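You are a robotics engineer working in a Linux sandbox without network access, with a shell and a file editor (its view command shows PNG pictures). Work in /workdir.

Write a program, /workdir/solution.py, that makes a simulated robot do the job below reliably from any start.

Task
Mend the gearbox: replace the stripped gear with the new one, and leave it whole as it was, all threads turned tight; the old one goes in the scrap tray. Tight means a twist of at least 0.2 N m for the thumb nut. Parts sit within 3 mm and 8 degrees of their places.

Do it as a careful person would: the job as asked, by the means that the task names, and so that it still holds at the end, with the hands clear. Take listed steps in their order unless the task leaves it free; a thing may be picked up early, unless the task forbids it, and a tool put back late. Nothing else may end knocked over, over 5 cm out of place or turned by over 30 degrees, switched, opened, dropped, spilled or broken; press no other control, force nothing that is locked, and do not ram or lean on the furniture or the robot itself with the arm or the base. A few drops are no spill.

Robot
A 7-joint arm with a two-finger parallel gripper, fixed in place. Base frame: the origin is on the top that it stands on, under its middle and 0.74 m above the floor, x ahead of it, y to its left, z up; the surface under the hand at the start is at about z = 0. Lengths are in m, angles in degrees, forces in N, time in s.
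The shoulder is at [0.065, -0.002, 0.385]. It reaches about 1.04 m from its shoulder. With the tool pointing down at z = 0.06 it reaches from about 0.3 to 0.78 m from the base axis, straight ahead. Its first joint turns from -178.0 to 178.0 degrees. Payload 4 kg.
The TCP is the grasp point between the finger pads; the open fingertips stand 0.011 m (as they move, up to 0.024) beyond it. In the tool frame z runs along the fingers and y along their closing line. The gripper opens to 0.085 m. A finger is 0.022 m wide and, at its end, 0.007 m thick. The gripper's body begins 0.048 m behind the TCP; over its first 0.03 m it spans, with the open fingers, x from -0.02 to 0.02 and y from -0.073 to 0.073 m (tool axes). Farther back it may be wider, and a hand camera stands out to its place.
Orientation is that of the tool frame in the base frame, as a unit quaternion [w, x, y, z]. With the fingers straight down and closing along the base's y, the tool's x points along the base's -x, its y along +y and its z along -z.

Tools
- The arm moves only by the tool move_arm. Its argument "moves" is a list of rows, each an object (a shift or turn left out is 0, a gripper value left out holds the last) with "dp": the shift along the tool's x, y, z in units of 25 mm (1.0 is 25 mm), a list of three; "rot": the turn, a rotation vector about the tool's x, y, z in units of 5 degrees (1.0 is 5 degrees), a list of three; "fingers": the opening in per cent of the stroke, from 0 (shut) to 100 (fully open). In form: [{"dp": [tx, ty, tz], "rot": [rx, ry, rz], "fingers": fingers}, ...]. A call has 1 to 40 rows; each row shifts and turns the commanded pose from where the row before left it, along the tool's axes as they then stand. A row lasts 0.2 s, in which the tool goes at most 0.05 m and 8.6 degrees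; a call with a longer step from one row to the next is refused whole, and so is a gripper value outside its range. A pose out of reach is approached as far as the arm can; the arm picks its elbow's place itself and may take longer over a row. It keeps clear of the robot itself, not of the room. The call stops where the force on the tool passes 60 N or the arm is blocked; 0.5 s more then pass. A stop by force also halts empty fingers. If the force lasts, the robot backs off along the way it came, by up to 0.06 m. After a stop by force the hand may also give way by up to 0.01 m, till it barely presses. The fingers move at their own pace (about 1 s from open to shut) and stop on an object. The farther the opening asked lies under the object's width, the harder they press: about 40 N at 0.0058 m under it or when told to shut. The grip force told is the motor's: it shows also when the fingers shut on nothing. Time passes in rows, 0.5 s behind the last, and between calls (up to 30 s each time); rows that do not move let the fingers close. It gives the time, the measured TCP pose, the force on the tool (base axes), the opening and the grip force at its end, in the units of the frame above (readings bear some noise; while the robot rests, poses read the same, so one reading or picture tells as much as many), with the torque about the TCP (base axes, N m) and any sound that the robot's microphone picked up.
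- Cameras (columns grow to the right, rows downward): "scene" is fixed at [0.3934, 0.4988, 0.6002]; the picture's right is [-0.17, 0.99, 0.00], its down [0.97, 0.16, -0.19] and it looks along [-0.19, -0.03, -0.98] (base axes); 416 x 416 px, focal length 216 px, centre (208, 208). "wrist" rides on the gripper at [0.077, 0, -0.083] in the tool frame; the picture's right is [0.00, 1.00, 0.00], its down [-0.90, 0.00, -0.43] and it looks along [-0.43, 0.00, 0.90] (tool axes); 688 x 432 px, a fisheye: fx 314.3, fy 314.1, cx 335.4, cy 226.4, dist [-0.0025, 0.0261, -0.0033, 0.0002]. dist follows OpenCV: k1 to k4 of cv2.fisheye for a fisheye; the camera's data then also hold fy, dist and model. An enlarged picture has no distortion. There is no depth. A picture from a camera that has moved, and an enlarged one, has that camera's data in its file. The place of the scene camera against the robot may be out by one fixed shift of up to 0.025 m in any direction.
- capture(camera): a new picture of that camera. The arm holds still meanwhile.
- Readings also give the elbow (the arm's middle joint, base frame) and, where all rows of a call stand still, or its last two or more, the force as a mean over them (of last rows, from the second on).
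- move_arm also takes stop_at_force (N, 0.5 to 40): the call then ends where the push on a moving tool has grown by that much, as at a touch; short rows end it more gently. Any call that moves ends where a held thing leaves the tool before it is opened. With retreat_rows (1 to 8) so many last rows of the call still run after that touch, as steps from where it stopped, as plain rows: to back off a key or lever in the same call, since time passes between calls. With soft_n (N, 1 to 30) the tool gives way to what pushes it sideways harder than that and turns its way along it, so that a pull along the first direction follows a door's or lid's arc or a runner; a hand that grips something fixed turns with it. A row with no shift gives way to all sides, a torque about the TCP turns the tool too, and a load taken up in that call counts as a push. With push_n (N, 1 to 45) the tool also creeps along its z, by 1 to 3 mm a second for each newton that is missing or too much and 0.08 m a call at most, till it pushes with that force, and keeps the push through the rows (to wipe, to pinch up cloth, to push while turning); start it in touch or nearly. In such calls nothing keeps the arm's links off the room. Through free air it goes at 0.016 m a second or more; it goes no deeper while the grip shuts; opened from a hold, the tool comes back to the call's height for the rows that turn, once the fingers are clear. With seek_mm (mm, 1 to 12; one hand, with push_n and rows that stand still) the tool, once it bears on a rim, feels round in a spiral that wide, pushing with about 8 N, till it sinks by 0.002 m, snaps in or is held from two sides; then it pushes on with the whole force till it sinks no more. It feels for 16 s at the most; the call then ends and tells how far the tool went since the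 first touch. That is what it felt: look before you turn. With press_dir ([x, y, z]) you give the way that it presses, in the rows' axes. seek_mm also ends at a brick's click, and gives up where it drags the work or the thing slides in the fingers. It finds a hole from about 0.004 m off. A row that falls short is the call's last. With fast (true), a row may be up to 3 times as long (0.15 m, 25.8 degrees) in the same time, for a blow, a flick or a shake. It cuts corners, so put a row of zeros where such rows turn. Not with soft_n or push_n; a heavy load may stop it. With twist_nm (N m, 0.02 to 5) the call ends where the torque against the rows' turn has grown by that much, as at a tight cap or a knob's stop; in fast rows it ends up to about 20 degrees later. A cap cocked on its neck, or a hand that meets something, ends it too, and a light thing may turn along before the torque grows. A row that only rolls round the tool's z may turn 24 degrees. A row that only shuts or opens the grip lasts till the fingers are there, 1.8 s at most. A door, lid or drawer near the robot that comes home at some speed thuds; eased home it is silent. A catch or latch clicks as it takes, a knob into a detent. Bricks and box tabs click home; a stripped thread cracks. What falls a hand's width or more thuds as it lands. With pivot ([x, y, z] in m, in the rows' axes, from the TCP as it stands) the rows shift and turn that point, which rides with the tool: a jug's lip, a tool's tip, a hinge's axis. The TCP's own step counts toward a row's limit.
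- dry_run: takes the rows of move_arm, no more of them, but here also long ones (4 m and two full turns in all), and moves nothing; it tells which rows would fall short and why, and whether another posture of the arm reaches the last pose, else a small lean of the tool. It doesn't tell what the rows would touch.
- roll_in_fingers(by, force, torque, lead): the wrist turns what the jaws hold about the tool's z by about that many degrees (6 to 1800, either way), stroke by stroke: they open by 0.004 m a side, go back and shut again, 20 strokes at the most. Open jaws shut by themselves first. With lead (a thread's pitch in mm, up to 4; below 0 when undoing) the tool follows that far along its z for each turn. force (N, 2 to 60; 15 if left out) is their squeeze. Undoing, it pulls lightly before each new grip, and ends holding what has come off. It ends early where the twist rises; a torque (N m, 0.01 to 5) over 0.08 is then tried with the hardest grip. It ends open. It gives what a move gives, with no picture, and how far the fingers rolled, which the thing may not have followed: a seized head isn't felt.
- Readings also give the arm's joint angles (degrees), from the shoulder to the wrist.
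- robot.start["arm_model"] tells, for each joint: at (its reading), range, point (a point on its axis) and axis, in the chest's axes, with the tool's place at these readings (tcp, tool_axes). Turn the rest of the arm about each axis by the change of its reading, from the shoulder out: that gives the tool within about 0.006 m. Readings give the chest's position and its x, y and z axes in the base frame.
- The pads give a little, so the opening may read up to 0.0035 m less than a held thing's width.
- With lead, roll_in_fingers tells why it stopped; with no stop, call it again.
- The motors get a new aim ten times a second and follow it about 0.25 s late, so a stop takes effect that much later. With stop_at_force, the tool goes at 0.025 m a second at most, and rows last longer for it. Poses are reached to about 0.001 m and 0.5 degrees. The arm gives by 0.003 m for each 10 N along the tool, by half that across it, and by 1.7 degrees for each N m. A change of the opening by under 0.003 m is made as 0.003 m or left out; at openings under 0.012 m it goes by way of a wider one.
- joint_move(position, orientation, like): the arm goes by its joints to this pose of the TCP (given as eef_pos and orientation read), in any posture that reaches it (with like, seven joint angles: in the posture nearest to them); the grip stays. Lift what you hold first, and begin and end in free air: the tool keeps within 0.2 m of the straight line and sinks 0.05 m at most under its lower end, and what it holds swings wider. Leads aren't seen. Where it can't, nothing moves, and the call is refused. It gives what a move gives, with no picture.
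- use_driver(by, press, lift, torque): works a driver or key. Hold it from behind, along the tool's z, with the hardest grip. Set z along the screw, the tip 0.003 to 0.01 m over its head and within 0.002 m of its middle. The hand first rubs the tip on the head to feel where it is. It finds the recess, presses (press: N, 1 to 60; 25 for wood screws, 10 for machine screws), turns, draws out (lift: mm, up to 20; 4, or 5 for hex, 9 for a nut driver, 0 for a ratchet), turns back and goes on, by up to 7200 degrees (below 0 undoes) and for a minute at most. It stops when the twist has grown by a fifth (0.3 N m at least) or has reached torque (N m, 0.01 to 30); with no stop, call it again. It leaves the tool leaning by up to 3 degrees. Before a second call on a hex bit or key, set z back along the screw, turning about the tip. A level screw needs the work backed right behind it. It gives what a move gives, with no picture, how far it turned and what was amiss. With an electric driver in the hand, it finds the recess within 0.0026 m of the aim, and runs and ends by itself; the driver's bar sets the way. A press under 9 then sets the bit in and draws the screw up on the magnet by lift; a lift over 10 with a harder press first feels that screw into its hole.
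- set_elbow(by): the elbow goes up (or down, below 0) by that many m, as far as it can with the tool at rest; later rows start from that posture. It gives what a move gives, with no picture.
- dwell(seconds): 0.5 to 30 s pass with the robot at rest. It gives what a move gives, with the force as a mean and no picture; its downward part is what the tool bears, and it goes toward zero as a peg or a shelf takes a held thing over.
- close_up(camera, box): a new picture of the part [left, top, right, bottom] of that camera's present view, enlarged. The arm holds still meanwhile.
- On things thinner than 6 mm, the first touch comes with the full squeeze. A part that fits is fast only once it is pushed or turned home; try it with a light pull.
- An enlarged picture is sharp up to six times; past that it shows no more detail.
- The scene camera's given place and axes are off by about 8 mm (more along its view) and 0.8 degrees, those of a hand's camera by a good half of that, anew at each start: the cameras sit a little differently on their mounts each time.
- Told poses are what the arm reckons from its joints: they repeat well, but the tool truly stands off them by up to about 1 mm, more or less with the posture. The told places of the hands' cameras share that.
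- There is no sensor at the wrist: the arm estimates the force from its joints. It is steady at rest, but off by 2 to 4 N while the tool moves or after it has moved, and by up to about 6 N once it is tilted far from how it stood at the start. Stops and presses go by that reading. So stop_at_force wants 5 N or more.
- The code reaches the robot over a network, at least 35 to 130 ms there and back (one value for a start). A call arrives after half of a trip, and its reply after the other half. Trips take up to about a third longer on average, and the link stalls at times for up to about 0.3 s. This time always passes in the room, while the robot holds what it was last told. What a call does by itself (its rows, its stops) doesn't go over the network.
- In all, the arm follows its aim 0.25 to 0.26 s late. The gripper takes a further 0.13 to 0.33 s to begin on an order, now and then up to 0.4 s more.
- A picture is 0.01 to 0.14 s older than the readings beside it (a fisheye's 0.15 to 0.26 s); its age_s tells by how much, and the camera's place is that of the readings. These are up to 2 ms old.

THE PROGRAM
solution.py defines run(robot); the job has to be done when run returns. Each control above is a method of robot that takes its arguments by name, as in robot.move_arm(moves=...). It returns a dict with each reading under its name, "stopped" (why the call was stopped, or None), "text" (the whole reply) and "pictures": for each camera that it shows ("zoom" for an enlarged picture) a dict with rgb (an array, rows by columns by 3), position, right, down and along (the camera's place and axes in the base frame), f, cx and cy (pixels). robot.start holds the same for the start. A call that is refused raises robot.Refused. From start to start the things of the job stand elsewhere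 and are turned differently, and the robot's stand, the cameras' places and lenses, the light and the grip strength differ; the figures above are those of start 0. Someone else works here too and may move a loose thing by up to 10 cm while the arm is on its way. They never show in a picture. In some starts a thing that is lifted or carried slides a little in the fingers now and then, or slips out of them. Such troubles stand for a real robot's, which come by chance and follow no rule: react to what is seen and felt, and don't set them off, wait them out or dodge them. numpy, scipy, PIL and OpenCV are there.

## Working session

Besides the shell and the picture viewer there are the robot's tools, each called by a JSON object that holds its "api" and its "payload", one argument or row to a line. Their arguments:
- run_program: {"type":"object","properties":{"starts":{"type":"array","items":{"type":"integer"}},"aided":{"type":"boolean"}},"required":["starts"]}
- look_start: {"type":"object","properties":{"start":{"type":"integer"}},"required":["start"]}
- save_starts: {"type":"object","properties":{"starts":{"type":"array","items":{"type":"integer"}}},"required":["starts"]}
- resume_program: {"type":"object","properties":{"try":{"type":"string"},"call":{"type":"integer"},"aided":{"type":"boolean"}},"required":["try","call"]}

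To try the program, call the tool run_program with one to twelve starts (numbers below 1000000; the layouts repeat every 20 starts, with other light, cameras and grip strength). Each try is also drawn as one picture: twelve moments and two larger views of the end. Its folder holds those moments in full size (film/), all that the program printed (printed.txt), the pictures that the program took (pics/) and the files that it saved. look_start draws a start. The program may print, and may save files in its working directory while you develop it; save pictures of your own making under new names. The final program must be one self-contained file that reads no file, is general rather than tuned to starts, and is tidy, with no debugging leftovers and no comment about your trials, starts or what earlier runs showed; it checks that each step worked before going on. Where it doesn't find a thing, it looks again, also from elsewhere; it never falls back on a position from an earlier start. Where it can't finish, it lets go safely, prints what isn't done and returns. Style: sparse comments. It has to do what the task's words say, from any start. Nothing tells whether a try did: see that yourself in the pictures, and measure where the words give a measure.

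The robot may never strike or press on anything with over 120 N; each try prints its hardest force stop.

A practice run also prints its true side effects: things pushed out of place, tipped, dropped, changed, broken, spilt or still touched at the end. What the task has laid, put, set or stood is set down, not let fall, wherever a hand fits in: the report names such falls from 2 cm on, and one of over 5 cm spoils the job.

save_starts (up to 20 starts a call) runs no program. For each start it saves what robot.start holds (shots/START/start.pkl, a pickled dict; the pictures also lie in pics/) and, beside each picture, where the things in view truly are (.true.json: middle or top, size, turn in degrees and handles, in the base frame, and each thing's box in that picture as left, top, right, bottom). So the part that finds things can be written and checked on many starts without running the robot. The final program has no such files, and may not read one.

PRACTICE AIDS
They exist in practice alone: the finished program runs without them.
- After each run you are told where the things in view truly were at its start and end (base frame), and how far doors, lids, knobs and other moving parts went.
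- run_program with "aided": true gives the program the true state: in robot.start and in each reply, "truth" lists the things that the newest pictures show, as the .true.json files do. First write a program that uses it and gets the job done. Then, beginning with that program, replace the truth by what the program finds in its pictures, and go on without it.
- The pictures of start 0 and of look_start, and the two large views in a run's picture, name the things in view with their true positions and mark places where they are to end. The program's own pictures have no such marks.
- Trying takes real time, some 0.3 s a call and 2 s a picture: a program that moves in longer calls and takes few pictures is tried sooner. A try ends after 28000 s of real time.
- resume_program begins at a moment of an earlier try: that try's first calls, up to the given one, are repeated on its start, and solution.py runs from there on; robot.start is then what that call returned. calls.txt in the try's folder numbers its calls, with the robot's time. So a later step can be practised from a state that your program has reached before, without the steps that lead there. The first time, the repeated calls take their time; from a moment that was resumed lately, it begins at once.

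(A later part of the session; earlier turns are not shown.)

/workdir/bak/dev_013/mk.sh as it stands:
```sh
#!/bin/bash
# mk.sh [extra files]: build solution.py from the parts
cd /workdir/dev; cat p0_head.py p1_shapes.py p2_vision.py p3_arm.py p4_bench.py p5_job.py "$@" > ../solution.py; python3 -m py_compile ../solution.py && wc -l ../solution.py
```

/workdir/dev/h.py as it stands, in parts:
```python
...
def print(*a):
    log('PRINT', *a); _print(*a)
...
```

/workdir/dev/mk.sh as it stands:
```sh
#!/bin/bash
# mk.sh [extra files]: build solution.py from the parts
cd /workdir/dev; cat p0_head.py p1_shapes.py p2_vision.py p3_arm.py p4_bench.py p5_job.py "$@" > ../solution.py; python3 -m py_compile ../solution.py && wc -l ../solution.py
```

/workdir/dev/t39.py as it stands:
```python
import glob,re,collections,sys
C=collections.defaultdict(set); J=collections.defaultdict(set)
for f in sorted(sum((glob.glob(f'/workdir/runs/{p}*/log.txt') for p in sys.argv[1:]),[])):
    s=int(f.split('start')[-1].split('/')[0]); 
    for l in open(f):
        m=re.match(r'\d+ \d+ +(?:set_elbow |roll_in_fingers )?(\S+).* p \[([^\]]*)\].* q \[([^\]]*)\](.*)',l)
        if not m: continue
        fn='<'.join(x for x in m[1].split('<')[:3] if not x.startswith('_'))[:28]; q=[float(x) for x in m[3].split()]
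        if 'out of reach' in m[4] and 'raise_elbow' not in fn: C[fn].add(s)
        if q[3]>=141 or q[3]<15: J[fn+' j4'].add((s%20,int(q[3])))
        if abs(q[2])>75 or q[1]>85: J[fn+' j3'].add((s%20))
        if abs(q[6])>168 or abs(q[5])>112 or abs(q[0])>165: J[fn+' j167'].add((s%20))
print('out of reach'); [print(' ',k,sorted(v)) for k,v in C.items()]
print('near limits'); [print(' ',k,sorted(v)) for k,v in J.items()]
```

{"api": "run_program", "payload": {
  "starts": [600,605,4002,4017],
  "aided": true
}}

```text
start 600: the program ran to its end; ended at 840 s after 359 calls; force stops 0; side effects: none; picture: runs/036_start600/film.png
truly, at the start (base frame, m): new gear middle [0.114, 0.255, 0.025], turned 3.0 degrees; black gear middle [0.301, 0.335, 0.064], turned -135.0 degrees; blue gear middle [0.273, 0.307, 0.061], turned -132.0 degrees; encoder disc middle [0.273, 0.307, 0.077], turned -135.0 degrees; bearing bridge middle [0.301, 0.335, 0.093], turned -135.0 degrees; thumb nut middle [0.362, 0.396, 0.097], turned -135.0 degrees; thumb nut middle [0.24, 0.274, 0.097], turned -135.0 degrees; stripped gear middle [0.33, 0.363, 0.059], turned -135.0 degrees; scrap top [0.528, 0.491, 0.004], turned -135.0 degrees
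truly, at the end (base frame, m): new gear middle [0.33, 0.363, 0.059], turned 3.0 degrees; black gear middle [0.302, 0.335, 0.064], turned -134.0 degrees; blue gear middle [0.273, 0.307, 0.061], turned -132.0 degrees; encoder disc middle [0.273, 0.307, 0.077], turned -135.0 degrees; bearing bridge middle [0.301, 0.336, 0.092], turned -135.0 degrees; thumb nut middle [0.362, 0.396, 0.097], turned -148.0 degrees; thumb nut middle [0.24, 0.274, 0.097], turned -145.0 degrees; stripped gear middle [0.527, 0.49, 0.029], turned -135.0 degrees; scrap top [0.528, 0.491, 0.004], turned -135.0 degrees; leaflet middle [0.552, 0.123, 0.133], turned -137.0 degrees
The gearbox is mended.

start 605: the program ran to its end; ended at 847 s after 375 calls; force stops 0; side effects: none; picture: runs/036_start605/film.png
truly, at the start (base frame, m): new gear middle [0.124, -0.681, 0.025], turned 153.0 degrees; black gear middle [0.126, -0.5, 0.064], turned -90.0 degrees; blue gear middle [0.126, -0.54, 0.061], turned -87.0 degrees; encoder disc middle [0.126, -0.54, 0.077], turned -90.0 degrees; bearing bridge middle [0.126, -0.5, 0.093], turned -90.0 degrees; thumb nut middle [0.126, -0.414, 0.097], turned -90.0 degrees; thumb nut middle [0.126, -0.586, 0.097], turned -90.0 degrees; stripped gear middle [0.126, -0.46, 0.059], turned -90.0 degrees; scrap top [0.176, -0.23, 0.004], turned -90.0 degrees
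truly, at the end (base frame, m): new gear middle [0.126, -0.46, 0.059], turned 153.0 degrees; black gear middle [0.126, -0.5, 0.064], turned -91.0 degrees; blue gear middle [0.126, -0.54, 0.061], turned -86.0 degrees; encoder disc middle [0.126, -0.54, 0.077], turned -84.0 degrees; bearing bridge middle [0.127, -0.5, 0.092], turned -90.0 degrees; thumb nut middle [0.126, -0.414, 0.097], turned -97.0 degrees; thumb nut middle [0.126, -0.586, 0.097], turned -95.0 degrees; stripped gear middle [0.176, -0.23, 0.029], turned -90.0 degrees; scrap top [0.176, -0.23, 0.004], turned -90.0 degrees; leaflet middle [0.394, -0.552, 0.133], turned -78.0 degrees
encoder disc: it slipped out of the fingers
The gearbox is mended.

start 4002: the program ran to its end; ended at 1295 s after 548 calls; force stops 0; side effects: none; picture: runs/036_start4002/film.png
truly, at the start (base frame, m): new gear middle [0.404, 0.149, 0.025], turned 106.0 degrees; black gear middle [0.372, 0.264, 0.064], turned -135.0 degrees; blue gear middle [0.344, 0.236, 0.061], turned -132.0 degrees; encoder disc middle [0.344, 0.236, 0.077], turned -135.0 degrees; bearing bridge middle [0.372, 0.264, 0.093], turned -135.0 degrees; thumb nut middle [0.433, 0.325, 0.097], turned -135.0 degrees; thumb nut middle [0.311, 0.204, 0.097], turned -135.0 degrees; stripped gear middle [0.4, 0.293, 0.059], turned -135.0 degrees; scrap top [0.598, 0.42, 0.004], turned -135.0 degrees
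truly, at the end (base frame, m): new gear middle [0.4, 0.293, 0.059], turned 108.0 degrees; black gear middle [0.372, 0.265, 0.064], turned -135.0 degrees; blue gear middle [0.344, 0.236, 0.061], turned -132.0 degrees; encoder disc middle [0.344, 0.236, 0.077], turned -136.0 degrees; bearing bridge middle [0.372, 0.265, 0.092], turned -135.0 degrees; thumb nut middle [0.433, 0.325, 0.097], turned -145.0 degrees; thumb nut middle [0.311, 0.204, 0.097], turned -145.0 degrees; stripped gear middle [0.599, 0.421, 0.029], turned -134.0 degrees; scrap top [0.598, 0.42, 0.004], turned -135.0 degrees; leaflet middle [0.537, 0.046, 0.133], turned -136.0 degrees; scrap tray middle [0.598, 0.42, 0.014], turned -135.0 degrees
new gear: the new gear doesn't go home
black gear: the black gear doesn't go home
blue gear: the blue gear doesn't go home
encoder disc: the encoder disc doesn't go home
bridge: the bridge doesn't go home
thumb nut: the thumb nut doesn't go home
thumb nut: the thumb nut doesn't go home
The gearbox is mended.

start 4017: the program ran to its end; ended at 1332 s after 581 calls; force stops 0; side effects: none; picture: runs/036_start4017/film.png
truly, at the start (base frame, m): new gear middle [0.114, -0.75, 0.025], turned 17.0 degrees; black gear middle [0.126, -0.5, 0.064], turned -90.0 degrees; blue gear middle [0.126, -0.54, 0.061], turned -87.0 degrees; encoder disc middle [0.126, -0.54, 0.077], turned -90.0 degrees; bearing bridge middle [0.126, -0.5, 0.093], turned -90.0 degrees; thumb nut middle [0.126, -0.414, 0.097], turned -90.0 degrees; thumb nut middle [0.126, -0.586, 0.097], turned -90.0 degrees; stripped gear middle [0.126, -0.46, 0.059], turned -90.0 degrees; scrap top [0.176, -0.23, 0.004], turned -90.0 degrees
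truly, at the end (base frame, m): new gear middle [0.126, -0.46, 0.059], turned 71.0 degrees; black gear middle [0.126, -0.5, 0.064], turned -90.0 degrees; blue gear middle [0.126, -0.54, 0.061], turned -86.0 degrees; encoder disc middle [0.126, -0.54, 0.077], turned -90.0 degrees; bearing bridge middle [0.126, -0.5, 0.092], turned -90.0 degrees; thumb nut middle [0.126, -0.414, 0.097], turned -93.0 degrees; thumb nut middle [0.126, -0.586, 0.097], turned -97.0 degrees; stripped gear middle [0.176, -0.23, 0.029], turned -90.0 degrees; scrap top [0.176, -0.23, 0.004], turned -90.0 degrees; leaflet middle [0.391, -0.522, 0.133], turned -90.0 degrees
new gear: the new gear doesn't go home
black gear: the black gear doesn't go home
blue gear: the blue gear doesn't go home
encoder disc: the encoder disc doesn't go home
bridge: the bridge doesn't go home
thumb nut: the thumb nut doesn't go home
thumb nut: the thumb nut doesn't go home
The gearbox is mended.
```

```bash
cd /workdir && python3 dev/t39.py 034 036 2>&1 | tail -30; grep -c -E "REFUSED" runs/034_*/log.txt runs/036_*/log.txt | grep -v ":0"; grep -h -E "mount \{'push_n" runs/034_*/log.txt runs/036_start60*/log.txt | wc -l
```

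```text
out of reach
near limits
  travel<pick<fetch j4 [(0, 141)]
  pick<fetch j4 [(0, 141)]
  grip<close_on<pick j4 [(0, 141)]
  travel<pick<fetch j3 [3]
  raise_elbow<pick<fetch j3 [3]
  pick<fetch j3 [3]
  grip<close_on<pick j3 [3]
  pull<pick<fetch j3 [3]
  travel<hover<park j3 [3]
  grip<let_go<park j3 [3]
  travel<scrap j4 [(3, 142), (5, 142), (9, 142), (16, 142), (17, 141)]
  descend<scrap j4 [(3, 142), (5, 142), (9, 142), (16, 142), (17, 142)]
  grip<let_go<scrap j4 [(3, 142), (5, 142), (9, 142), (16, 142), (17, 142)]
  rise<let_go<scrap j4 [(3, 142), (5, 141), (5, 142), (9, 141), (16, 142), (17, 141)]
  rise<travel<pick j4 [(3, 141), (5, 141)]
0
```

```bash
cd /workdir && dev/mk.sh && awk 'length>120' solution.py | wc -l; python3 -m pyflakes solution.py 2>&1 | head; grep -n -E "open\(|pickle|truth|import " solution.py; grep -n "#" solution.py; sed -n 1,101p solution.py; tail -c 200 solution.py | od -c | tail -3
```

```text
1573 ../solution.py
0
python3.13: No module named pyflakes
2:from collections import Counter
3:from contextlib import suppress
4:from dataclasses import dataclass, replace
5:from functools import lru_cache, partial
6:from itertools import product
8:import cv2
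9:import numpy as np
10:from scipy import ndimage
11:from scipy.linalg import eigh
12:from scipy.optimize import least_squares
13:from scipy.spatial import KDTree
14:from scipy.spatial.transform import Rotation
102:# ---------------------------------------------------------------- shapes
161:    loops = (0, 1.5), (0, height), (2.5, height), (3.2, 4)  # inset and height of its edges
243:    blot: tuple  # seen from above: half length, half width, radius
244:    seat: tuple = (0, 0)  # x and z of its foot in the gearbox
245:    home: tuple = (0, 0)  # x and y beside the gearbox where it is best laid aside
246:    grip: float = 0.0  # height of the TCP over its foot
330:# ---------------------------------------------------------------- pictures
505:    share = min(agree.sum() / max(len(agree), 30), 1.6 * weakest)  # a mere straight edge matches in one direction only
612:        self.unknown = np.maximum(inside, 48) - depth(inside < 48)  # below 0 outside; small things drop out
619:# ---------------------------------------------------------------- arm
621:MAST = 85.0  # beyond this azimuth the elbow comes near the robot's mast
793:# ---------------------------------------------------------------- bench
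895:        body, overlap = pose(thing.body), 0.6 if thing is self.bridge else 0.25  # it may lie half under the plate
1014:        if part.round and part.skin[:, 2].max() < PLATE.lo[2]:  # low enough to get lost under the plate
1055:# ---------------------------------------------------------------- job
1057:TRAVEL = 118.0  # a carried part's lowest point clears the gearbox at this height
1060:ROOM = (5, 24, 0), (1.5, 14, 0), (0, 8, 0), (0, 8, 4), (0, 8, 7)  # margin, spare opening and extra height of a grip
1062:BACK_LEAN, FORE_LEAN = 38.0, 70.0  # leaning any farther brings the camera or the gripper down to the bench
"""Replaces the stripped gear of the gearbox. Lengths are in mm, angles in degrees."""
from collections import Counter
from contextlib import suppress
from dataclasses import dataclass, replace
from functools import lru_cache, partial
from itertools import product

import cv2
import numpy as np
from scipy import ndimage
from scipy.linalg import eigh
from scipy.optimize import least_squares
from scipy.spatial import KDTree
from scipy.spatial.transform import Rotation

UP = np.array([0.0, 0.0, 1.0])
FLAT = np.array([1.0, 1.0, 0.0])
SIDE = np.array([0.0, 1.0, 0.0])
norm = np.linalg.norm


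class Trouble(Exception):
    """A step did not work."""


class Dropped(Trouble):
    """The part is not in the fingers."""


class Stuck(Trouble):
    """The part does not follow the fingers."""


class Cramped(Trouble):
    """There is no room for the hand."""


def wrap(angle):
    return (angle + 180.0) % 360.0 - 180.0


def turn(axis, angle=1.0):
    return Rotation.from_rotvec(np.radians(angle) * np.asarray(axis, float)).as_matrix()


def rotvec(R):
    return np.degrees(Rotation.from_matrix(R).as_rotvec())


def heading(v):
    return np.degrees(np.arctan2(v[1], v[0]))


def toward(yaw):
    return turn(UP, yaw)[:, 0]


def about(yaw, steps):
    return [yaw + sign * step for step in steps for sign in ((1, -1) if step else (1,))]


def tilt_of(R):
    return np.degrees(np.arccos(np.clip(R[2, 2], -1, 1)))


def trued(R, axis, within_angle):
    """R, turned to have its z along the axis if it nearly has."""
    off = np.degrees(np.cross(R[:, 2], axis))
    return turn(off) @ R if R[:, 2] @ axis > np.cos(np.radians(within_angle)) else R


def hand(yaw, lean=0.0):
    """Tool axes with the camera toward yaw and the fingers leaning that way from straight down."""
    return turn(UP, yaw) @ np.diag([1.0, -1.0, -1.0]) @ turn(SIDE, lean)


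@dataclass
class Pose:
    p: np.ndarray
    R: np.ndarray

    def __call__(self, points):
        return np.asarray(points, float) @ self.R.T + self.p

    def local(self, points):
        return (np.asarray(points, float) - self.p) @ self.R

    def __matmul__(self, other):
        return Pose(self(other.p), self.R @ other.R)

    def inverse(self):
        return Pose(-self.p @ self.R, self.R.T)

    def shifted(self, by):
        return Pose(self.p + by, self.R)


def standing(p, yaw=0.0):
    return Pose(np.asarray(p, float), turn(UP, yaw))


0000260   h   e       g   e   a   r   b   o   x       i   s       m   e
0000300   n   d   e   d   .   "   )  \n
0000310
```

```bash
cd /workdir && cp solution.py bak/solution_037.py && mkdir -p bak/dev_037 && cp dev/p*.py bak/dev_037/ && md5sum solution.py
```

```text
4e7e2cf35fe4cd7dc2e2254117614a9b  solution.py
```

{"api": "run_program", "payload": {
  "starts": [700,701,702,703,704,705,706,707,708,709]
}}

```text
start 700: the program ran to its end; ended at 786 s after 351 calls; force stops 0; side effects: none; picture: runs/037_start700/film.png
truly, at the start (base frame, m): new gear middle [0.114, 0.255, 0.025], turned 3.0 degrees; black gear middle [0.301, 0.335, 0.064], turned -135.0 degrees; blue gear middle [0.273, 0.307, 0.061], turned -132.0 degrees; encoder disc middle [0.273, 0.307, 0.077], turned -135.0 degrees; bearing bridge middle [0.301, 0.335, 0.093], turned -135.0 degrees; thumb nut middle [0.362, 0.396, 0.097], turned -135.0 degrees; thumb nut middle [0.24, 0.274, 0.097], turned -135.0 degrees; stripped gear middle [0.33, 0.363, 0.059], turned -135.0 degrees; scrap top [0.528, 0.491, 0.004], turned -135.0 degrees
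truly, at the end (base frame, m): new gear middle [0.329, 0.364, 0.059], turned 3.0 degrees; black gear middle [0.302, 0.335, 0.064], turned -135.0 degrees; blue gear middle [0.273, 0.307, 0.061], turned -132.0 degrees; encoder disc middle [0.273, 0.307, 0.077], turned -135.0 degrees; bearing bridge middle [0.301, 0.335, 0.092], turned -135.0 degrees; thumb nut middle [0.362, 0.396, 0.097], turned -145.0 degrees; thumb nut middle [0.24, 0.274, 0.097], turned -136.0 degrees; stripped gear middle [0.528, 0.491, 0.029], turned -135.0 degrees; scrap top [0.528, 0.491, 0.004], turned -135.0 degrees; leaflet middle [0.552, 0.123, 0.133], turned -137.0 degrees
The gearbox is mended.

start 701: the program ran to its end; ended at 870 s after 391 calls; force stops 0; side effects: none; picture: runs/037_start701/film.png
truly, at the start (base frame, m): new gear middle [0.352, -0.15, 0.025], turned 95.0 degrees; black gear middle [0.45, -0.076, 0.064], turned -180.0 degrees; blue gear middle [0.41, -0.076, 0.061], turned -177.0 degrees; encoder disc middle [0.41, -0.076, 0.077], turned 180.0 degrees; bearing bridge middle [0.45, -0.076, 0.093], turned 180.0 degrees; thumb nut middle [0.364, -0.076, 0.097], turned 180.0 degrees; stripped gear middle [0.49, -0.076, 0.059], turned 180.0 degrees; scrap top [0.72, -0.126, 0.004], turned 180.0 degrees; leaflet middle [0.553, -0.307, 0.133], turned -180.0 degrees
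truly, at the end (base frame, m): new gear middle [0.49, -0.076, 0.059], turned 35.0 degrees; black gear middle [0.45, -0.076, 0.064], turned 177.0 degrees; blue gear middle [0.41, -0.076, 0.061], turned -173.0 degrees; encoder disc middle [0.41, -0.076, 0.077], turned 180.0 degrees; bearing bridge middle [0.45, -0.076, 0.092], turned -180.0 degrees; thumb nut middle [0.536, -0.076, 0.097], turned 176.0 degrees; thumb nut middle [0.364, -0.076, 0.097], turned 175.0 degrees; stripped gear middle [0.72, -0.127, 0.029], turned -180.0 degrees; scrap top [0.72, -0.126, 0.004], turned 180.0 degrees; leaflet middle [0.553, -0.307, 0.133], turned -180.0 degrees; scrap tray middle [0.72, -0.126, 0.014], turned 180.0 degrees
blue gear: it slipped out of the fingers
blue gear: the fingers missed the blue gear
blue gear: it slipped out of the fingers
The gearbox is mended.

start 702: the program ran to its end; ended at 875 s after 402 calls; force stops 0; side effects: none; picture: runs/037_start702/film.png
truly, at the start (base frame, m): new gear middle [0.404, 0.149, 0.025], turned 106.0 degrees; black gear middle [0.372, 0.264, 0.064], turned -135.0 degrees; blue gear middle [0.344, 0.236, 0.061], turned -132.0 degrees; encoder disc middle [0.344, 0.236, 0.077], turned -135.0 degrees; bearing bridge middle [0.372, 0.264, 0.093], turned -135.0 degrees; thumb nut middle [0.433, 0.325, 0.097], turned -135.0 degrees; thumb nut middle [0.311, 0.204, 0.097], turned -135.0 degrees; stripped gear middle [0.4, 0.293, 0.059], turned -135.0 degrees; scrap top [0.598, 0.42, 0.004], turned -135.0 degrees; leaflet middle [0.537, 0.046, 0.133], turned -136.0 degrees
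truly, at the end (base frame, m): new gear middle [0.4, 0.293, 0.059], turned 106.0 degrees; black gear middle [0.372, 0.264, 0.064], turned -130.0 degrees; blue gear middle [0.344, 0.236, 0.061], turned -132.0 degrees; encoder disc middle [0.344, 0.236, 0.077], turned -135.0 degrees; bearing bridge middle [0.372, 0.265, 0.092], turned -135.0 degrees; thumb nut middle [0.433, 0.325, 0.097], turned 115.0 degrees; thumb nut middle [0.311, 0.204, 0.097], turned -134.0 degrees; stripped gear middle [0.599, 0.42, 0.029], turned -135.0 degrees; scrap top [0.598, 0.42, 0.004], turned -135.0 degrees; leaflet middle [0.537, 0.046, 0.133], turned -136.0 degrees; scrap tray middle [0.598, 0.42, 0.014], turned -135.0 degrees
thumb nut: it slipped out of the fingers
The gearbox is mended.

start 703: the program ran to its end; ended at 871 s after 389 calls; force stops 0; side effects: none; picture: runs/037_start703/film.png
truly, at the start (base frame, m): new gear middle [0.292, -0.745, 0.025], turned -80.0 degrees; black gear middle [0.126, -0.5, 0.064], turned -90.0 degrees; blue gear middle [0.126, -0.54, 0.061], turned -87.0 degrees; encoder disc middle [0.126, -0.54, 0.077], turned -90.0 degrees; bearing bridge middle [0.126, -0.5, 0.093], turned -90.0 degrees; thumb nut middle [0.126, -0.414, 0.097], turned -90.0 degrees; thumb nut middle [0.126, -0.586, 0.097], turned -90.0 degrees; stripped gear middle [0.126, -0.46, 0.059], turned -90.0 degrees; scrap top [0.176, -0.23, 0.004], turned -90.0 degrees; leaflet middle [0.403, -0.416, 0.133], turned -82.0 degrees; scrap tray middle [0.176, -0.23, 0.014], turned -90.0 degrees
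truly, at the end (base frame, m): new gear middle [0.126, -0.46, 0.059], turned -37.0 degrees; black gear middle [0.126, -0.5, 0.064], turned -90.0 degrees; blue gear middle [0.126, -0.54, 0.061], turned -87.0 degrees; encoder disc middle [0.126, -0.54, 0.077], turned -90.0 degrees; bearing bridge middle [0.126, -0.5, 0.092], turned -90.0 degrees; thumb nut middle [0.126, -0.414, 0.097], turned -100.0 degrees; thumb nut middle [0.126, -0.586, 0.097], turned -99.0 degrees; stripped gear middle [0.176, -0.23, 0.029], turned -90.0 degrees; scrap top [0.176, -0.23, 0.004], turned -90.0 degrees; leaflet middle [0.403, -0.416, 0.133], turned -82.0 degrees
The gearbox is mended.

start 704: the program ran to its end; ended at 897 s after 382 calls; force stops 0; side effects: none; picture: runs/037_start704/film.png
truly, at the start (base frame, m): new gear middle [0.218, -0.799, 0.025], turned -171.0 degrees; black gear middle [0.126, -0.5, 0.064], turned -90.0 degrees; blue gear middle [0.126, -0.54, 0.061], turned -87.0 degrees; encoder disc middle [0.126, -0.54, 0.077], turned -90.0 degrees; bearing bridge middle [0.126, -0.5, 0.093], turned -90.0 degrees; thumb nut middle [0.126, -0.414, 0.097], turned -90.0 degrees; thumb nut middle [0.126, -0.586, 0.097], turned -90.0 degrees; stripped gear middle [0.126, -0.46, 0.059], turned -90.0 degrees; scrap top [0.176, -0.23, 0.004], turned -90.0 degrees
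truly, at the end (base frame, m): new gear middle [0.126, -0.46, 0.059], turned 161.0 degrees; black gear middle [0.126, -0.5, 0.064], turned -90.0 degrees; blue gear middle [0.126, -0.54, 0.061], turned -86.0 degrees; encoder disc middle [0.126, -0.54, 0.077], turned -90.0 degrees; bearing bridge middle [0.126, -0.5, 0.092], turned -90.0 degrees; thumb nut middle [0.126, -0.414, 0.097], turned -95.0 degrees; thumb nut middle [0.126, -0.586, 0.097], turned -100.0 degrees; stripped gear middle [0.176, -0.229, 0.029], turned -90.0 degrees; scrap top [0.176, -0.23, 0.004], turned -90.0 degrees; leaflet middle [0.398, -0.415, 0.133], turned -104.0 degrees
The gearbox is mended.

start 705: the program ran to its end; ended at 877 s after 372 calls; force stops 0; side effects: none; picture: runs/037_start705/film.png
truly, at the start (base frame, m): new gear middle [0.124, -0.681, 0.025], turned 153.0 degrees; black gear middle [0.126, -0.5, 0.064], turned -90.0 degrees; blue gear middle [0.126, -0.54, 0.061], turned -87.0 degrees; encoder disc middle [0.126, -0.54, 0.077], turned -90.0 degrees; bearing bridge middle [0.126, -0.5, 0.093], turned -90.0 degrees; thumb nut middle [0.126, -0.414, 0.097], turned -90.0 degrees; thumb nut middle [0.126, -0.586, 0.097], turned -90.0 degrees; stripped gear middle [0.126, -0.46, 0.059], turned -90.0 degrees; scrap top [0.176, -0.23, 0.004], turned -90.0 degrees; leaflet middle [0.394, -0.552, 0.133], turned -78.0 degrees; scrap tray middle [0.176, -0.23, 0.014], turned -90.0 degrees
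truly, at the end (base frame, m): new gear middle [0.126, -0.46, 0.059], turned 153.0 degrees; black gear middle [0.126, -0.5, 0.064], turned -90.0 degrees; blue gear middle [0.126, -0.54, 0.061], turned -87.0 degrees; encoder disc middle [0.126, -0.54, 0.077], turned -100.0 degrees; bearing bridge middle [0.126, -0.5, 0.092], turned -90.0 degrees; thumb nut middle [0.126, -0.414, 0.097], turned -99.0 degrees; thumb nut middle [0.126, -0.586, 0.097], turned -100.0 degrees; stripped gear middle [0.176, -0.229, 0.029], turned -91.0 degrees; scrap top [0.176, -0.23, 0.004], turned -90.0 degrees; leaflet middle [0.394, -0.552, 0.133], turned -78.0 degrees
encoder disc: it slipped out of the fingers
The gearbox is mended.

start 706: the program ran to its end; ended at 809 s after 363 calls; force stops 0; side effects: none; picture: runs/037_start706/film.png
truly, at the start (base frame, m): new gear middle [0.448, -0.165, 0.025], turned 138.0 degrees; black gear middle [0.45, -0.076, 0.064], turned -180.0 degrees; blue gear middle [0.41, -0.076, 0.061], turned -177.0 degrees; encoder disc middle [0.41, -0.076, 0.077], turned 180.0 degrees; bearing bridge middle [0.45, -0.076, 0.093], turned 180.0 degrees; thumb nut middle [0.536, -0.076, 0.097], turned 180.0 degrees; thumb nut middle [0.364, -0.076, 0.097], turned 180.0 degrees; stripped gear middle [0.49, -0.076, 0.059], turned 180.0 degrees; scrap top [0.72, -0.126, 0.004], turned 180.0 degrees
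truly, at the end (base frame, m): new gear middle [0.49, -0.076, 0.059], turned 146.0 degrees; black gear middle [0.45, -0.076, 0.064], turned 180.0 degrees; blue gear middle [0.41, -0.076, 0.061], turned -177.0 degrees; encoder disc middle [0.41, -0.076, 0.077], turned 179.0 degrees; bearing bridge middle [0.45, -0.076, 0.092], turned -180.0 degrees; thumb nut middle [0.536, -0.076, 0.097], turned 170.0 degrees; thumb nut middle [0.364, -0.076, 0.097], turned 173.0 degrees; stripped gear middle [0.721, -0.126, 0.029], turned -179.0 degrees; scrap top [0.72, -0.126, 0.004], turned -180.0 degrees; leaflet middle [0.369, -0.388, 0.133], turned 175.0 degrees; scrap tray middle [0.72, -0.126, 0.014], turned -180.0 degrees
The gearbox is mended.

start 707: the program ran to its end; ended at 844 s after 353 calls; force stops 0; side effects: none; picture: runs/037_start707/film.png
truly, at the start (base frame, m): new gear middle [0.048, -0.632, 0.025], turned 72.0 degrees; black gear middle [0.126, -0.5, 0.064], turned -90.0 degrees; blue gear middle [0.126, -0.54, 0.061], turned -87.0 degrees; encoder disc middle [0.126, -0.54, 0.077], turned -90.0 degrees; bearing bridge middle [0.126, -0.5, 0.093], turned -90.0 degrees; thumb nut middle [0.126, -0.414, 0.097], turned -90.0 degrees; thumb nut middle [0.126, -0.586, 0.097], turned -90.0 degrees; stripped gear middle [0.126, -0.46, 0.059], turned -90.0 degrees; scrap top [0.223, -0.494, 0.004], turned -94.0 degrees; leaflet middle [0.437, -0.471, 0.133], turned -85.0 degrees
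truly, at the end (base frame, m): new gear middle [0.126, -0.46, 0.059], turned 72.0 degrees; black gear middle [0.126, -0.5, 0.064], turned -90.0 degrees; blue gear middle [0.126, -0.54, 0.061], turned -86.0 degrees; encoder disc middle [0.126, -0.54, 0.077], turned -89.0 degrees; bearing bridge middle [0.127, -0.5, 0.092], turned -90.0 degrees; thumb nut middle [0.126, -0.414, 0.097], turned -95.0 degrees; thumb nut middle [0.126, -0.586, 0.097], turned -97.0 degrees; stripped gear middle [0.223, -0.494, 0.029], turned -90.0 degrees; scrap top [0.223, -0.494, 0.004], turned -94.0 degrees; scrap tray middle [0.223, -0.494, 0.014], turned -94.0 degrees; leaflet middle [0.437, -0.471, 0.133], turned -85.0 degrees
The gearbox is mended.

start 708: the program ran to its end; ended at 863 s after 372 calls; force stops 0; side effects: none; picture: runs/037_start708/film.png
truly, at the start (base frame, m): new gear middle [0.108, -0.793, 0.025], turned 61.0 degrees; black gear middle [0.126, -0.5, 0.064], turned -90.0 degrees; blue gear middle [0.126, -0.54, 0.061], turned -87.0 degrees; encoder disc middle [0.126, -0.54, 0.077], turned -90.0 degrees; bearing bridge middle [0.126, -0.5, 0.093], turned -90.0 degrees; thumb nut middle [0.126, -0.414, 0.097], turned -90.0 degrees; thumb nut middle [0.126, -0.586, 0.097], turned -90.0 degrees; stripped gear middle [0.126, -0.46, 0.059], turned -90.0 degrees; scrap top [0.176, -0.23, 0.004], turned -90.0 degrees; leaflet middle [0.397, -0.46, 0.133], turned -81.0 degrees; scrap tray middle [0.176, -0.23, 0.014], turned -90.0 degrees
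truly, at the end (base frame, m): new gear middle [0.126, -0.46, 0.059], turned 43.0 degrees; black gear middle [0.126, -0.5, 0.064], turned -90.0 degrees; encoder disc middle [0.126, -0.54, 0.077], turned -90.0 degrees; bearing bridge middle [0.126, -0.5, 0.092], turned -90.0 degrees; thumb nut middle [0.126, -0.414, 0.097], turned -98.0 degrees; thumb nut middle [0.126, -0.586, 0.097], turned -99.0 degrees; stripped gear middle [0.175, -0.23, 0.029], turned -90.0 degrees; scrap top [0.176, -0.23, 0.004], turned -90.0 degrees; leaflet middle [0.397, -0.46, 0.133], turned -81.0 degrees
The gearbox is mended.

start 709: the program ran to its end; ended at 855 s after 368 calls; force stops 0; side effects: none; picture: runs/037_start709/film.png
truly, at the start (base frame, m): new gear middle [0.072, -0.716, 0.025], turned 70.0 degrees; black gear middle [0.126, -0.5, 0.064], turned -90.0 degrees; blue gear middle [0.126, -0.54, 0.061], turned -87.0 degrees; encoder disc middle [0.126, -0.54, 0.077], turned -90.0 degrees; bearing bridge middle [0.126, -0.5, 0.093], turned -90.0 degrees; thumb nut middle [0.126, -0.414, 0.097], turned -90.0 degrees; thumb nut middle [0.126, -0.586, 0.097], turned -90.0 degrees; stripped gear middle [0.126, -0.46, 0.059], turned -90.0 degrees; scrap top [0.176, -0.23, 0.004], turned -90.0 degrees
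truly, at the end (base frame, m): new gear middle [0.126, -0.46, 0.059], turned 69.0 degrees; black gear middle [0.126, -0.5, 0.064], turned -90.0 degrees; blue gear middle [0.126, -0.54, 0.061], turned -86.0 degrees; encoder disc middle [0.126, -0.54, 0.077], turned -90.0 degrees; bearing bridge middle [0.126, -0.5, 0.092], turned -90.0 degrees; thumb nut middle [0.126, -0.414, 0.097], turned -99.0 degrees; thumb nut middle [0.126, -0.586, 0.097], turned -96.0 degrees; stripped gear middle [0.176, -0.231, 0.029], turned -91.0 degrees; scrap top [0.176, -0.23, 0.004], turned -90.0 degrees; leaflet middle [0.421, -0.398, 0.133], turned -95.0 degrees
The gearbox is mended.
```

```bash
cd /workdir && cat > solution.py <<'EOF'
import numpy as np
def show(tag, o):
    print(tag, np.round(o['eef_pos'], 4), o['moment'][2], o['opening'], (o['stopped'] or '')[:50], [l for l in o['text'].split('\n') if 'rolled' in l or 'strokes' in l])
def nuts(robot):
    o2 = robot.capture(camera='wrist')
    for t in (o2.get('truth') or []):
        if 'nut' in t['name'] and abs(t['centre'][1] + 0.414) < 0.01: print('   ', t['centre'], t['yaw'], t['foot_top_z'])
def run(robot):
    nuts(robot)
    robot.move_arm(moves=[{'dp': [0, 0, -0.16]}] * 2 + [{}] * 2)
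    robot.move_arm(moves=[{'rot': [0, 0, 4]}] * 6 + [{}] * 2); nuts(robot)
    show('down', robot.move_arm(moves=[{'dp': [0, 0, 0.16]}] * 4, stop_at_force=8)); nuts(robot)
    for k in range(9):
        o = robot.roll_in_fingers(by=360, force=40, torque=0.3, lead=1.0); show(k, o); nuts(robot)
        if 'twist' in (o['stopped'] or ''): break
EOF
```

```text
(no output)
```

{"api": "resume_program", "payload": {
  "try": "034_start603",
  "call": 382,
  "aided": true
}}

```text
start 603: the program ran to its end; ended at 975 s after 20 calls; force stops 0; side effects: none; picture: runs/038_start603/film.png
truly, at the start (base frame, m): new gear middle [0.292, -0.745, 0.025], turned -80.0 degrees; black gear middle [0.126, -0.5, 0.064], turned -90.0 degrees; blue gear middle [0.126, -0.54, 0.061], turned -87.0 degrees; encoder disc middle [0.126, -0.54, 0.077], turned -90.0 degrees; bearing bridge middle [0.126, -0.5, 0.093], turned -90.0 degrees; thumb nut middle [0.126, -0.414, 0.097], turned -90.0 degrees; thumb nut middle [0.126, -0.586, 0.097], turned -90.0 degrees; stripped gear middle [0.126, -0.46, 0.059], turned -90.0 degrees; scrap top [0.176, -0.23, 0.004], turned -90.0 degrees; leaflet middle [0.403, -0.416, 0.133], turned -82.0 degrees; scrap tray middle [0.176, -0.23, 0.014], turned -90.0 degrees
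truly, at the end (base frame, m): new gear middle [0.126, -0.46, 0.059], turned -40.0 degrees; black gear middle [0.126, -0.5, 0.064], turned -90.0 degrees; blue gear middle [0.126, -0.54, 0.061], turned -86.0 degrees; encoder disc middle [0.126, -0.54, 0.077], turned -90.0 degrees; bearing bridge middle [0.126, -0.5, 0.093], turned -90.0 degrees; thumb nut middle [0.126, -0.414, 0.097], turned 45.0 degrees; thumb nut middle [0.006, -0.67, 0.009], turned -6.0 degrees; stripped gear middle [0.176, -0.231, 0.029], turned -90.0 degrees; scrap top [0.176, -0.23, 0.004], turned -90.0 degrees; scrap tray middle [0.176, -0.23, 0.014], turned -90.0 degrees; leaflet middle [0.403, -0.416, 0.133], turned -82.0 degrees
    [0.126, -0.414, 0.103] -73.0 [0.095, 0.112]
    [0.127, -0.415, 0.112] 167.0 [0.103, 0.12]
down [ 0.1251 -0.4144  0.1279] 0.04 0.0269 stopped in row 3: the force on the tool changed by []
    [0.126, -0.415, 0.109] 167.0 [0.1, 0.117]
0 [ 0.1262 -0.4138  0.1271] 0.08 0.0401  ['fingers rolled: 360.0', 'strokes: 4']
    [0.126, -0.414, 0.103] 167.0 [0.094, 0.111]
1 [ 0.1265 -0.4138  0.1261] 0.06 0.0408  ['fingers rolled: 360.0', 'strokes: 4']
    [0.126, -0.414, 0.102] 168.0 [0.093, 0.11]
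2 [ 0.1267 -0.4136  0.1245] 0.03 0.0408  ['fingers rolled: 360.0', 'strokes: 4']
    [0.126, -0.414, 0.101] 169.0 [0.092, 0.109]
3 [ 0.1266 -0.4133  0.1244] 0.04 0.0408  ['fingers rolled: 360.0', 'strokes: 4']
    [0.126, -0.414, 0.1] 169.0 [0.091, 0.108]
4 [ 0.1261 -0.413   0.1247] -0.06 0.0408  ['fingers rolled: 360.0', 'strokes: 4']
    [0.126, -0.414, 0.099] 170.0 [0.09, 0.107]
5 [ 0.1269 -0.4124  0.1245] 0.13 0.0408  ['fingers rolled: 360.0', 'strokes: 4']
    [0.126, -0.414, 0.098] 170.0 [0.089, 0.106]
6 [ 0.1269 -0.4127  0.1241] 0.04 0.0408 the twist at the wrist rose to the torque asked fo ['fingers rolled: 113.0', 'strokes: 4']
    [0.126, -0.414, 0.097] 45.0 [0.089, 0.106]
```

```bash
cd /workdir && dev/mk.sh && md5sum solution.py bak/solution_037.py
```

```text
1573 ../solution.py
4e7e2cf35fe4cd7dc2e2254117614a9b  solution.py
4e7e2cf35fe4cd7dc2e2254117614a9b  bak/solution_037.py
```

{"api": "run_program", "payload": {
  "starts": [710,711,712,713,714,715,716,717,718,719]
}}

```text
start 710: the program ran to its end; ended at 853 s after 355 calls; force stops 0; side effects: none; picture: runs/039_start710/film.png
truly, at the start (base frame, m): new gear middle [0.39, -0.18, 0.025], turned 59.0 degrees; black gear middle [0.45, -0.076, 0.064], turned -180.0 degrees; blue gear middle [0.41, -0.076, 0.061], turned -177.0 degrees; encoder disc middle [0.41, -0.076, 0.077], turned 180.0 degrees; bearing bridge middle [0.45, -0.076, 0.093], turned 180.0 degrees; thumb nut middle [0.536, -0.076, 0.097], turned 180.0 degrees; thumb nut middle [0.364, -0.076, 0.097], turned 180.0 degrees; stripped gear middle [0.49, -0.076, 0.059], turned 180.0 degrees; scrap top [0.72, -0.126, 0.004], turned 180.0 degrees; leaflet middle [0.489, -0.345, 0.133], turned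 -179.0 degrees; notebook middle [0.02, -0.401, 0.007], turned -94.0 degrees
truly, at the end (base frame, m): new gear middle [0.49, -0.076, 0.059], turned 59.0 degrees; black gear middle [0.45, -0.076, 0.064], turned 180.0 degrees; blue gear middle [0.41, -0.076, 0.061], turned -177.0 degrees; encoder disc middle [0.41, -0.076, 0.077], turned 180.0 degrees; bearing bridge middle [0.45, -0.076, 0.092], turned 180.0 degrees; thumb nut middle [0.536, -0.076, 0.097], turned 171.0 degrees; thumb nut middle [0.364, -0.076, 0.097], turned 172.0 degrees; stripped gear middle [0.72, -0.127, 0.029], turned 180.0 degrees; scrap top [0.72, -0.126, 0.004], turned -180.0 degrees; leaflet middle [0.489, -0.345, 0.133], turned -179.0 degrees; scrap tray middle [0.72, -0.126, 0.014], turned -180.0 degrees
The gearbox is mended.

start 711: the program ran to its end; ended at 861 s after 374 calls; force stops 0; side effects: none; picture: runs/039_start711/film.png
truly, at the start (base frame, m): new gear middle [0.495, -0.175, 0.025], turned 172.0 degrees; black gear middle [0.45, -0.076, 0.064], turned -180.0 degrees; blue gear middle [0.41, -0.076, 0.061], turned -177.0 degrees; encoder disc middle [0.41, -0.076, 0.077], turned -180.0 degrees; bearing bridge middle [0.45, -0.076, 0.093], turned 180.0 degrees; thumb nut middle [0.536, -0.076, 0.097], turned 180.0 degrees; thumb nut middle [0.364, -0.076, 0.097], turned 180.0 degrees; stripped gear middle [0.49, -0.076, 0.059], turned -180.0 degrees; scrap top [0.72, -0.126, 0.004], turned -180.0 degrees; leaflet middle [0.52, -0.351, 0.133], turned -171.0 degrees
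truly, at the end (base frame, m): new gear middle [0.49, -0.076, 0.059], turned 172.0 degrees; black gear middle [0.45, -0.076, 0.064], turned -175.0 degrees; blue gear middle [0.41, -0.076, 0.061], turned -172.0 degrees; encoder disc middle [0.41, -0.076, 0.077], turned -175.0 degrees; bearing bridge middle [0.45, -0.076, 0.092], turned 180.0 degrees; thumb nut middle [0.536, -0.076, 0.097], turned 174.0 degrees; thumb nut middle [0.364, -0.076, 0.097], turned 177.0 degrees; stripped gear middle [0.721, -0.126, 0.029], turned -180.0 degrees; scrap top [0.72, -0.126, 0.004], turned -180.0 degrees; leaflet middle [0.52, -0.351, 0.133], turned -171.0 degrees; scrap tray middle [0.72, -0.126, 0.014], turned -180.0 degrees
The gearbox is mended.

start 712: the program ran to its end; ended at 879 s after 374 calls; force stops 0; side effects: none; picture: runs/039_start712/film.png
truly, at the start (base frame, m): new gear middle [0.049, -0.804, 0.025], turned -124.0 degrees; black gear middle [0.026, -0.5, 0.064], turned -90.0 degrees; blue gear middle [0.026, -0.54, 0.061], turned -87.0 degrees; encoder disc middle [0.026, -0.54, 0.077], turned -90.0 degrees; bearing bridge middle [0.026, -0.5, 0.093], turned -90.0 degrees; thumb nut middle [0.026, -0.414, 0.097], turned -90.0 degrees; thumb nut middle [0.026, -0.586, 0.097], turned -90.0 degrees; stripped gear middle [0.026, -0.46, 0.059], turned -90.0 degrees; scrap top [0.076, -0.23, 0.004], turned -90.0 degrees; leaflet middle [0.278, -0.394, 0.133], turned -81.0 degrees; scrap tray middle [0.076, -0.23, 0.014], turned -90.0 degrees
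truly, at the end (base frame, m): new gear middle [0.026, -0.46, 0.059], turned -92.0 degrees; black gear middle [0.026, -0.5, 0.064], turned -91.0 degrees; blue gear middle [0.026, -0.54, 0.061], turned -87.0 degrees; encoder disc middle [0.026, -0.54, 0.077], turned -90.0 degrees; bearing bridge middle [0.027, -0.499, 0.092], turned -90.0 degrees; thumb nut middle [0.026, -0.414, 0.097], turned -99.0 degrees; thumb nut middle [0.026, -0.586, 0.097], turned -100.0 degrees; stripped gear middle [0.077, -0.239, 0.029], turned -91.0 degrees; scrap top [0.076, -0.23, 0.004], turned -90.0 degrees; leaflet middle [0.278, -0.394, 0.133], turned -81.0 degrees
The gearbox is mended.

start 713: the program ran to its end; ended at 792 s after 347 calls; force stops 0; side effects: none; picture: runs/039_start713/film.png
truly, at the start (base frame, m): new gear middle [0.31, 0.394, 0.025], turned -154.0 degrees; black gear middle [0.372, 0.264, 0.064], turned -135.0 degrees; blue gear middle [0.344, 0.236, 0.061], turned -132.0 degrees; encoder disc middle [0.344, 0.236, 0.077], turned -135.0 degrees; bearing bridge middle [0.372, 0.264, 0.093], turned -135.0 degrees; thumb nut middle [0.433, 0.325, 0.097], turned -135.0 degrees; thumb nut middle [0.311, 0.204, 0.097], turned -135.0 degrees; stripped gear middle [0.4, 0.293, 0.059], turned -135.0 degrees; scrap top [0.598, 0.42, 0.004], turned -135.0 degrees
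truly, at the end (base frame, m): new gear middle [0.401, 0.293, 0.059], turned -154.0 degrees; black gear middle [0.372, 0.264, 0.064], turned -135.0 degrees; blue gear middle [0.344, 0.236, 0.061], turned -132.0 degrees; encoder disc middle [0.344, 0.236, 0.077], turned -135.0 degrees; bearing bridge middle [0.372, 0.265, 0.092], turned -135.0 degrees; thumb nut middle [0.433, 0.325, 0.097], turned -144.0 degrees; thumb nut middle [0.311, 0.204, 0.097], turned -138.0 degrees; stripped gear middle [0.598, 0.421, 0.029], turned -135.0 degrees; scrap top [0.598, 0.42, 0.004], turned -135.0 degrees; leaflet middle [0.561, 0.078, 0.133], turned -128.0 degrees; scrap tray middle [0.598, 0.42, 0.014], turned -135.0 degrees
The gearbox is mended.

start 714: the program ran to its end; ended at 864 s after 357 calls; force stops 0; side effects: none; picture: runs/039_start714/film.png
truly, at the start (base frame, m): new gear middle [0.213, -0.488, 0.025], turned 171.0 degrees; black gear middle [0.126, -0.5, 0.064], turned -90.0 degrees; blue gear middle [0.126, -0.54, 0.061], turned -87.0 degrees; encoder disc middle [0.126, -0.54, 0.077], turned -90.0 degrees; bearing bridge middle [0.126, -0.5, 0.093], turned -90.0 degrees; thumb nut middle [0.126, -0.414, 0.097], turned -90.0 degrees; thumb nut middle [0.126, -0.586, 0.097], turned -90.0 degrees; stripped gear middle [0.126, -0.46, 0.059], turned -90.0 degrees; scrap top [0.176, -0.23, 0.004], turned -90.0 degrees; leaflet middle [0.416, -0.429, 0.133], turned -88.0 degrees; scrap tray middle [0.176, -0.23, 0.014], turned -90.0 degrees
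truly, at the end (base frame, m): new gear middle [0.126, -0.46, 0.059], turned 171.0 degrees; black gear middle [0.126, -0.5, 0.064], turned -90.0 degrees; blue gear middle [0.126, -0.54, 0.061], turned -87.0 degrees; encoder disc middle [0.126, -0.54, 0.077], turned -91.0 degrees; bearing bridge middle [0.126, -0.5, 0.092], turned -90.0 degrees; thumb nut middle [0.126, -0.414, 0.097], turned -97.0 degrees; thumb nut middle [0.126, -0.586, 0.097], turned -98.0 degrees; stripped gear middle [0.176, -0.23, 0.029], turned -89.0 degrees; scrap top [0.176, -0.23, 0.004], turned -90.0 degrees; leaflet middle [0.416, -0.429, 0.133], turned -88.0 degrees
The gearbox is mended.

start 715: the program ran to its end; ended at 828 s after 366 calls; force stops 0; side effects: none; picture: runs/039_start715/film.png
truly, at the start (base frame, m): new gear middle [0.228, 0.179, 0.025], turned 130.0 degrees; black gear middle [0.301, 0.335, 0.064], turned -135.0 degrees; blue gear middle [0.273, 0.307, 0.061], turned -132.0 degrees; encoder disc middle [0.273, 0.307, 0.077], turned -135.0 degrees; bearing bridge middle [0.301, 0.335, 0.093], turned -135.0 degrees; thumb nut middle [0.362, 0.396, 0.097], turned -135.0 degrees; thumb nut middle [0.24, 0.274, 0.097], turned -135.0 degrees; stripped gear middle [0.33, 0.363, 0.059], turned -135.0 degrees; scrap top [0.528, 0.491, 0.004], turned -135.0 degrees; leaflet middle [0.506, 0.223, 0.133], turned -134.0 degrees
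truly, at the end (base frame, m): new gear middle [0.329, 0.364, 0.059], turned 128.0 degrees; black gear middle [0.301, 0.335, 0.064], turned -136.0 degrees; blue gear middle [0.273, 0.307, 0.061], turned -132.0 degrees; encoder disc middle [0.273, 0.307, 0.077], turned -135.0 degrees; bearing bridge middle [0.302, 0.336, 0.092], turned -135.0 degrees; thumb nut middle [0.362, 0.396, 0.097], turned -145.0 degrees; thumb nut middle [0.24, 0.274, 0.097], turned -145.0 degrees; stripped gear middle [0.528, 0.49, 0.029], turned -136.0 degrees; scrap top [0.528, 0.491, 0.004], turned -135.0 degrees; leaflet middle [0.506, 0.223, 0.133], turned -134.0 degrees
The gearbox is mended.

start 716: the program ran to its end; ended at 835 s after 352 calls; force stops 0; side effects: none; picture: runs/039_start716/film.png
truly, at the start (base frame, m): new gear middle [0.039, -0.545, 0.025], turned -143.0 degrees; black gear middle [0.126, -0.5, 0.064], turned -90.0 degrees; blue gear middle [0.126, -0.54, 0.061], turned -87.0 degrees; encoder disc middle [0.126, -0.54, 0.077], turned -90.0 degrees; bearing bridge middle [0.126, -0.5, 0.093], turned -90.0 degrees; thumb nut middle [0.126, -0.414, 0.097], turned -90.0 degrees; thumb nut middle [0.126, -0.586, 0.097], turned -90.0 degrees; stripped gear middle [0.126, -0.46, 0.059], turned -90.0 degrees; scrap top [0.176, -0.23, 0.004], turned -90.0 degrees
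truly, at the end (base frame, m): new gear middle [0.126, -0.46, 0.059], turned -143.0 degrees; black gear middle [0.126, -0.5, 0.064], turned -90.0 degrees; blue gear middle [0.126, -0.54, 0.061], turned -87.0 degrees; encoder disc middle [0.126, -0.54, 0.077], turned -90.0 degrees; bearing bridge middle [0.126, -0.5, 0.092], turned -90.0 degrees; thumb nut middle [0.126, -0.414, 0.097], turned -96.0 degrees; thumb nut middle [0.126, -0.586, 0.097], turned -93.0 degrees; stripped gear middle [0.176, -0.23, 0.029], turned -90.0 degrees; scrap top [0.176, -0.23, 0.004], turned -90.0 degrees; leaflet middle [0.416, -0.385, 0.133], turned -101.0 degrees
The gearbox is mended.

start 717: the program ran to its end; ended at 993 s after 438 calls; force stops 0; side effects: none; picture: runs/039_start717/film.png
truly, at the start (base frame, m): new gear middle [0.114, -0.75, 0.025], turned 16.0 degrees; black gear middle [0.126, -0.5, 0.064], turned -90.0 degrees; blue gear middle [0.126, -0.54, 0.061], turned -87.0 degrees; encoder disc middle [0.126, -0.54, 0.077], turned -90.0 degrees; bearing bridge middle [0.126, -0.5, 0.093], turned -90.0 degrees; thumb nut middle [0.126, -0.414, 0.097], turned -90.0 degrees; thumb nut middle [0.126, -0.586, 0.097], turned -90.0 degrees; stripped gear middle [0.126, -0.46, 0.059], turned -90.0 degrees; scrap top [0.176, -0.23, 0.004], turned -90.0 degrees; leaflet middle [0.391, -0.523, 0.133], turned -90.0 degrees; scrap tray middle [0.176, -0.23, 0.014], turned -90.0 degrees
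truly, at the end (base frame, m): new gear middle [0.126, -0.46, 0.059], turned -93.0 degrees; black gear middle [0.126, -0.5, 0.064], turned -90.0 degrees; blue gear middle [0.126, -0.54, 0.061], turned -86.0 degrees; encoder disc middle [0.126, -0.54, 0.077], turned -90.0 degrees; bearing bridge middle [0.126, -0.5, 0.092], turned -90.0 degrees; thumb nut middle [0.126, -0.414, 0.097], turned -98.0 degrees; thumb nut middle [0.126, -0.586, 0.097], turned -96.0 degrees; stripped gear middle [0.176, -0.229, 0.029], turned -90.0 degrees; scrap top [0.176, -0.23, 0.004], turned -90.0 degrees; leaflet middle [0.391, -0.523, 0.133], turned -90.0 degrees
new gear: it slipped out of the fingers
The gearbox is mended.

start 718: the program ran to its end; ended at 847 s after 380 calls; force stops 0; side effects: none; picture: runs/039_start718/film.png
truly, at the start (base frame, m): new gear middle [0.345, -0.183, 0.025], turned 28.0 degrees; black gear middle [0.45, -0.076, 0.064], turned -180.0 degrees; blue gear middle [0.41, -0.076, 0.061], turned -177.0 degrees; encoder disc middle [0.41, -0.076, 0.077], turned 180.0 degrees; bearing bridge middle [0.45, -0.076, 0.093], turned 180.0 degrees; thumb nut middle [0.536, -0.076, 0.097], turned 180.0 degrees; thumb nut middle [0.364, -0.076, 0.097], turned 180.0 degrees; stripped gear middle [0.49, -0.076, 0.059], turned 180.0 degrees; scrap top [0.72, -0.126, 0.004], turned 180.0 degrees; scrap tray middle [0.72, -0.126, 0.014], turned 180.0 degrees
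truly, at the end (base frame, m): new gear middle [0.49, -0.076, 0.059], turned 24.0 degrees; black gear middle [0.45, -0.076, 0.064], turned 178.0 degrees; blue gear middle [0.41, -0.076, 0.061], turned -177.0 degrees; encoder disc middle [0.41, -0.076, 0.077], turned 178.0 degrees; bearing bridge middle [0.45, -0.076, 0.092], turned 180.0 degrees; thumb nut middle [0.536, -0.076, 0.097], turned 174.0 degrees; thumb nut middle [0.364, -0.076, 0.097], turned -175.0 degrees; stripped gear middle [0.72, -0.127, 0.029], turned 177.0 degrees; scrap top [0.72, -0.126, 0.004], turned -180.0 degrees; leaflet middle [0.363, -0.394, 0.133], turned -178.0 degrees; scrap tray middle [0.72, -0.126, 0.014], turned -180.0 degrees
thumb nut: it slipped out of the fingers
black gear: it slipped out of the fingers
The gearbox is mended.

start 719: the program ran to its end; ended at 878 s after 367 calls; force stops 0; side effects: none; picture: runs/039_start719/film.png
truly, at the start (base frame, m): new gear middle [0.06, -0.797, 0.025], turned 46.0 degrees; black gear middle [0.126, -0.5, 0.064], turned -90.0 degrees; blue gear middle [0.126, -0.54, 0.061], turned -87.0 degrees; encoder disc middle [0.126, -0.54, 0.077], turned -90.0 degrees; bearing bridge middle [0.126, -0.5, 0.093], turned -90.0 degrees; thumb nut middle [0.126, -0.414, 0.097], turned -90.0 degrees; thumb nut middle [0.126, -0.586, 0.097], turned -90.0 degrees; stripped gear middle [0.126, -0.46, 0.059], turned -90.0 degrees; scrap top [0.176, -0.23, 0.004], turned -90.0 degrees; leaflet middle [0.422, -0.481, 0.133], turned -95.0 degrees; scrap tray middle [0.176, -0.23, 0.014], turned -90.0 degrees
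truly, at the end (base frame, m): new gear middle [0.126, -0.46, 0.059], turned -59.0 degrees; black gear middle [0.126, -0.5, 0.064], turned -90.0 degrees; blue gear middle [0.126, -0.54, 0.061], turned -87.0 degrees; encoder disc middle [0.126, -0.54, 0.077], turned -90.0 degrees; bearing bridge middle [0.126, -0.5, 0.092], turned -90.0 degrees; thumb nut middle [0.126, -0.414, 0.097], turned -97.0 degrees; thumb nut middle [0.126, -0.586, 0.097], turned -93.0 degrees; stripped gear middle [0.176, -0.229, 0.029], turned -90.0 degrees; scrap top [0.176, -0.23, 0.004], turned -90.0 degrees; leaflet middle [0.422, -0.481, 0.133], turned -95.0 degrees
The gearbox is mended.
```

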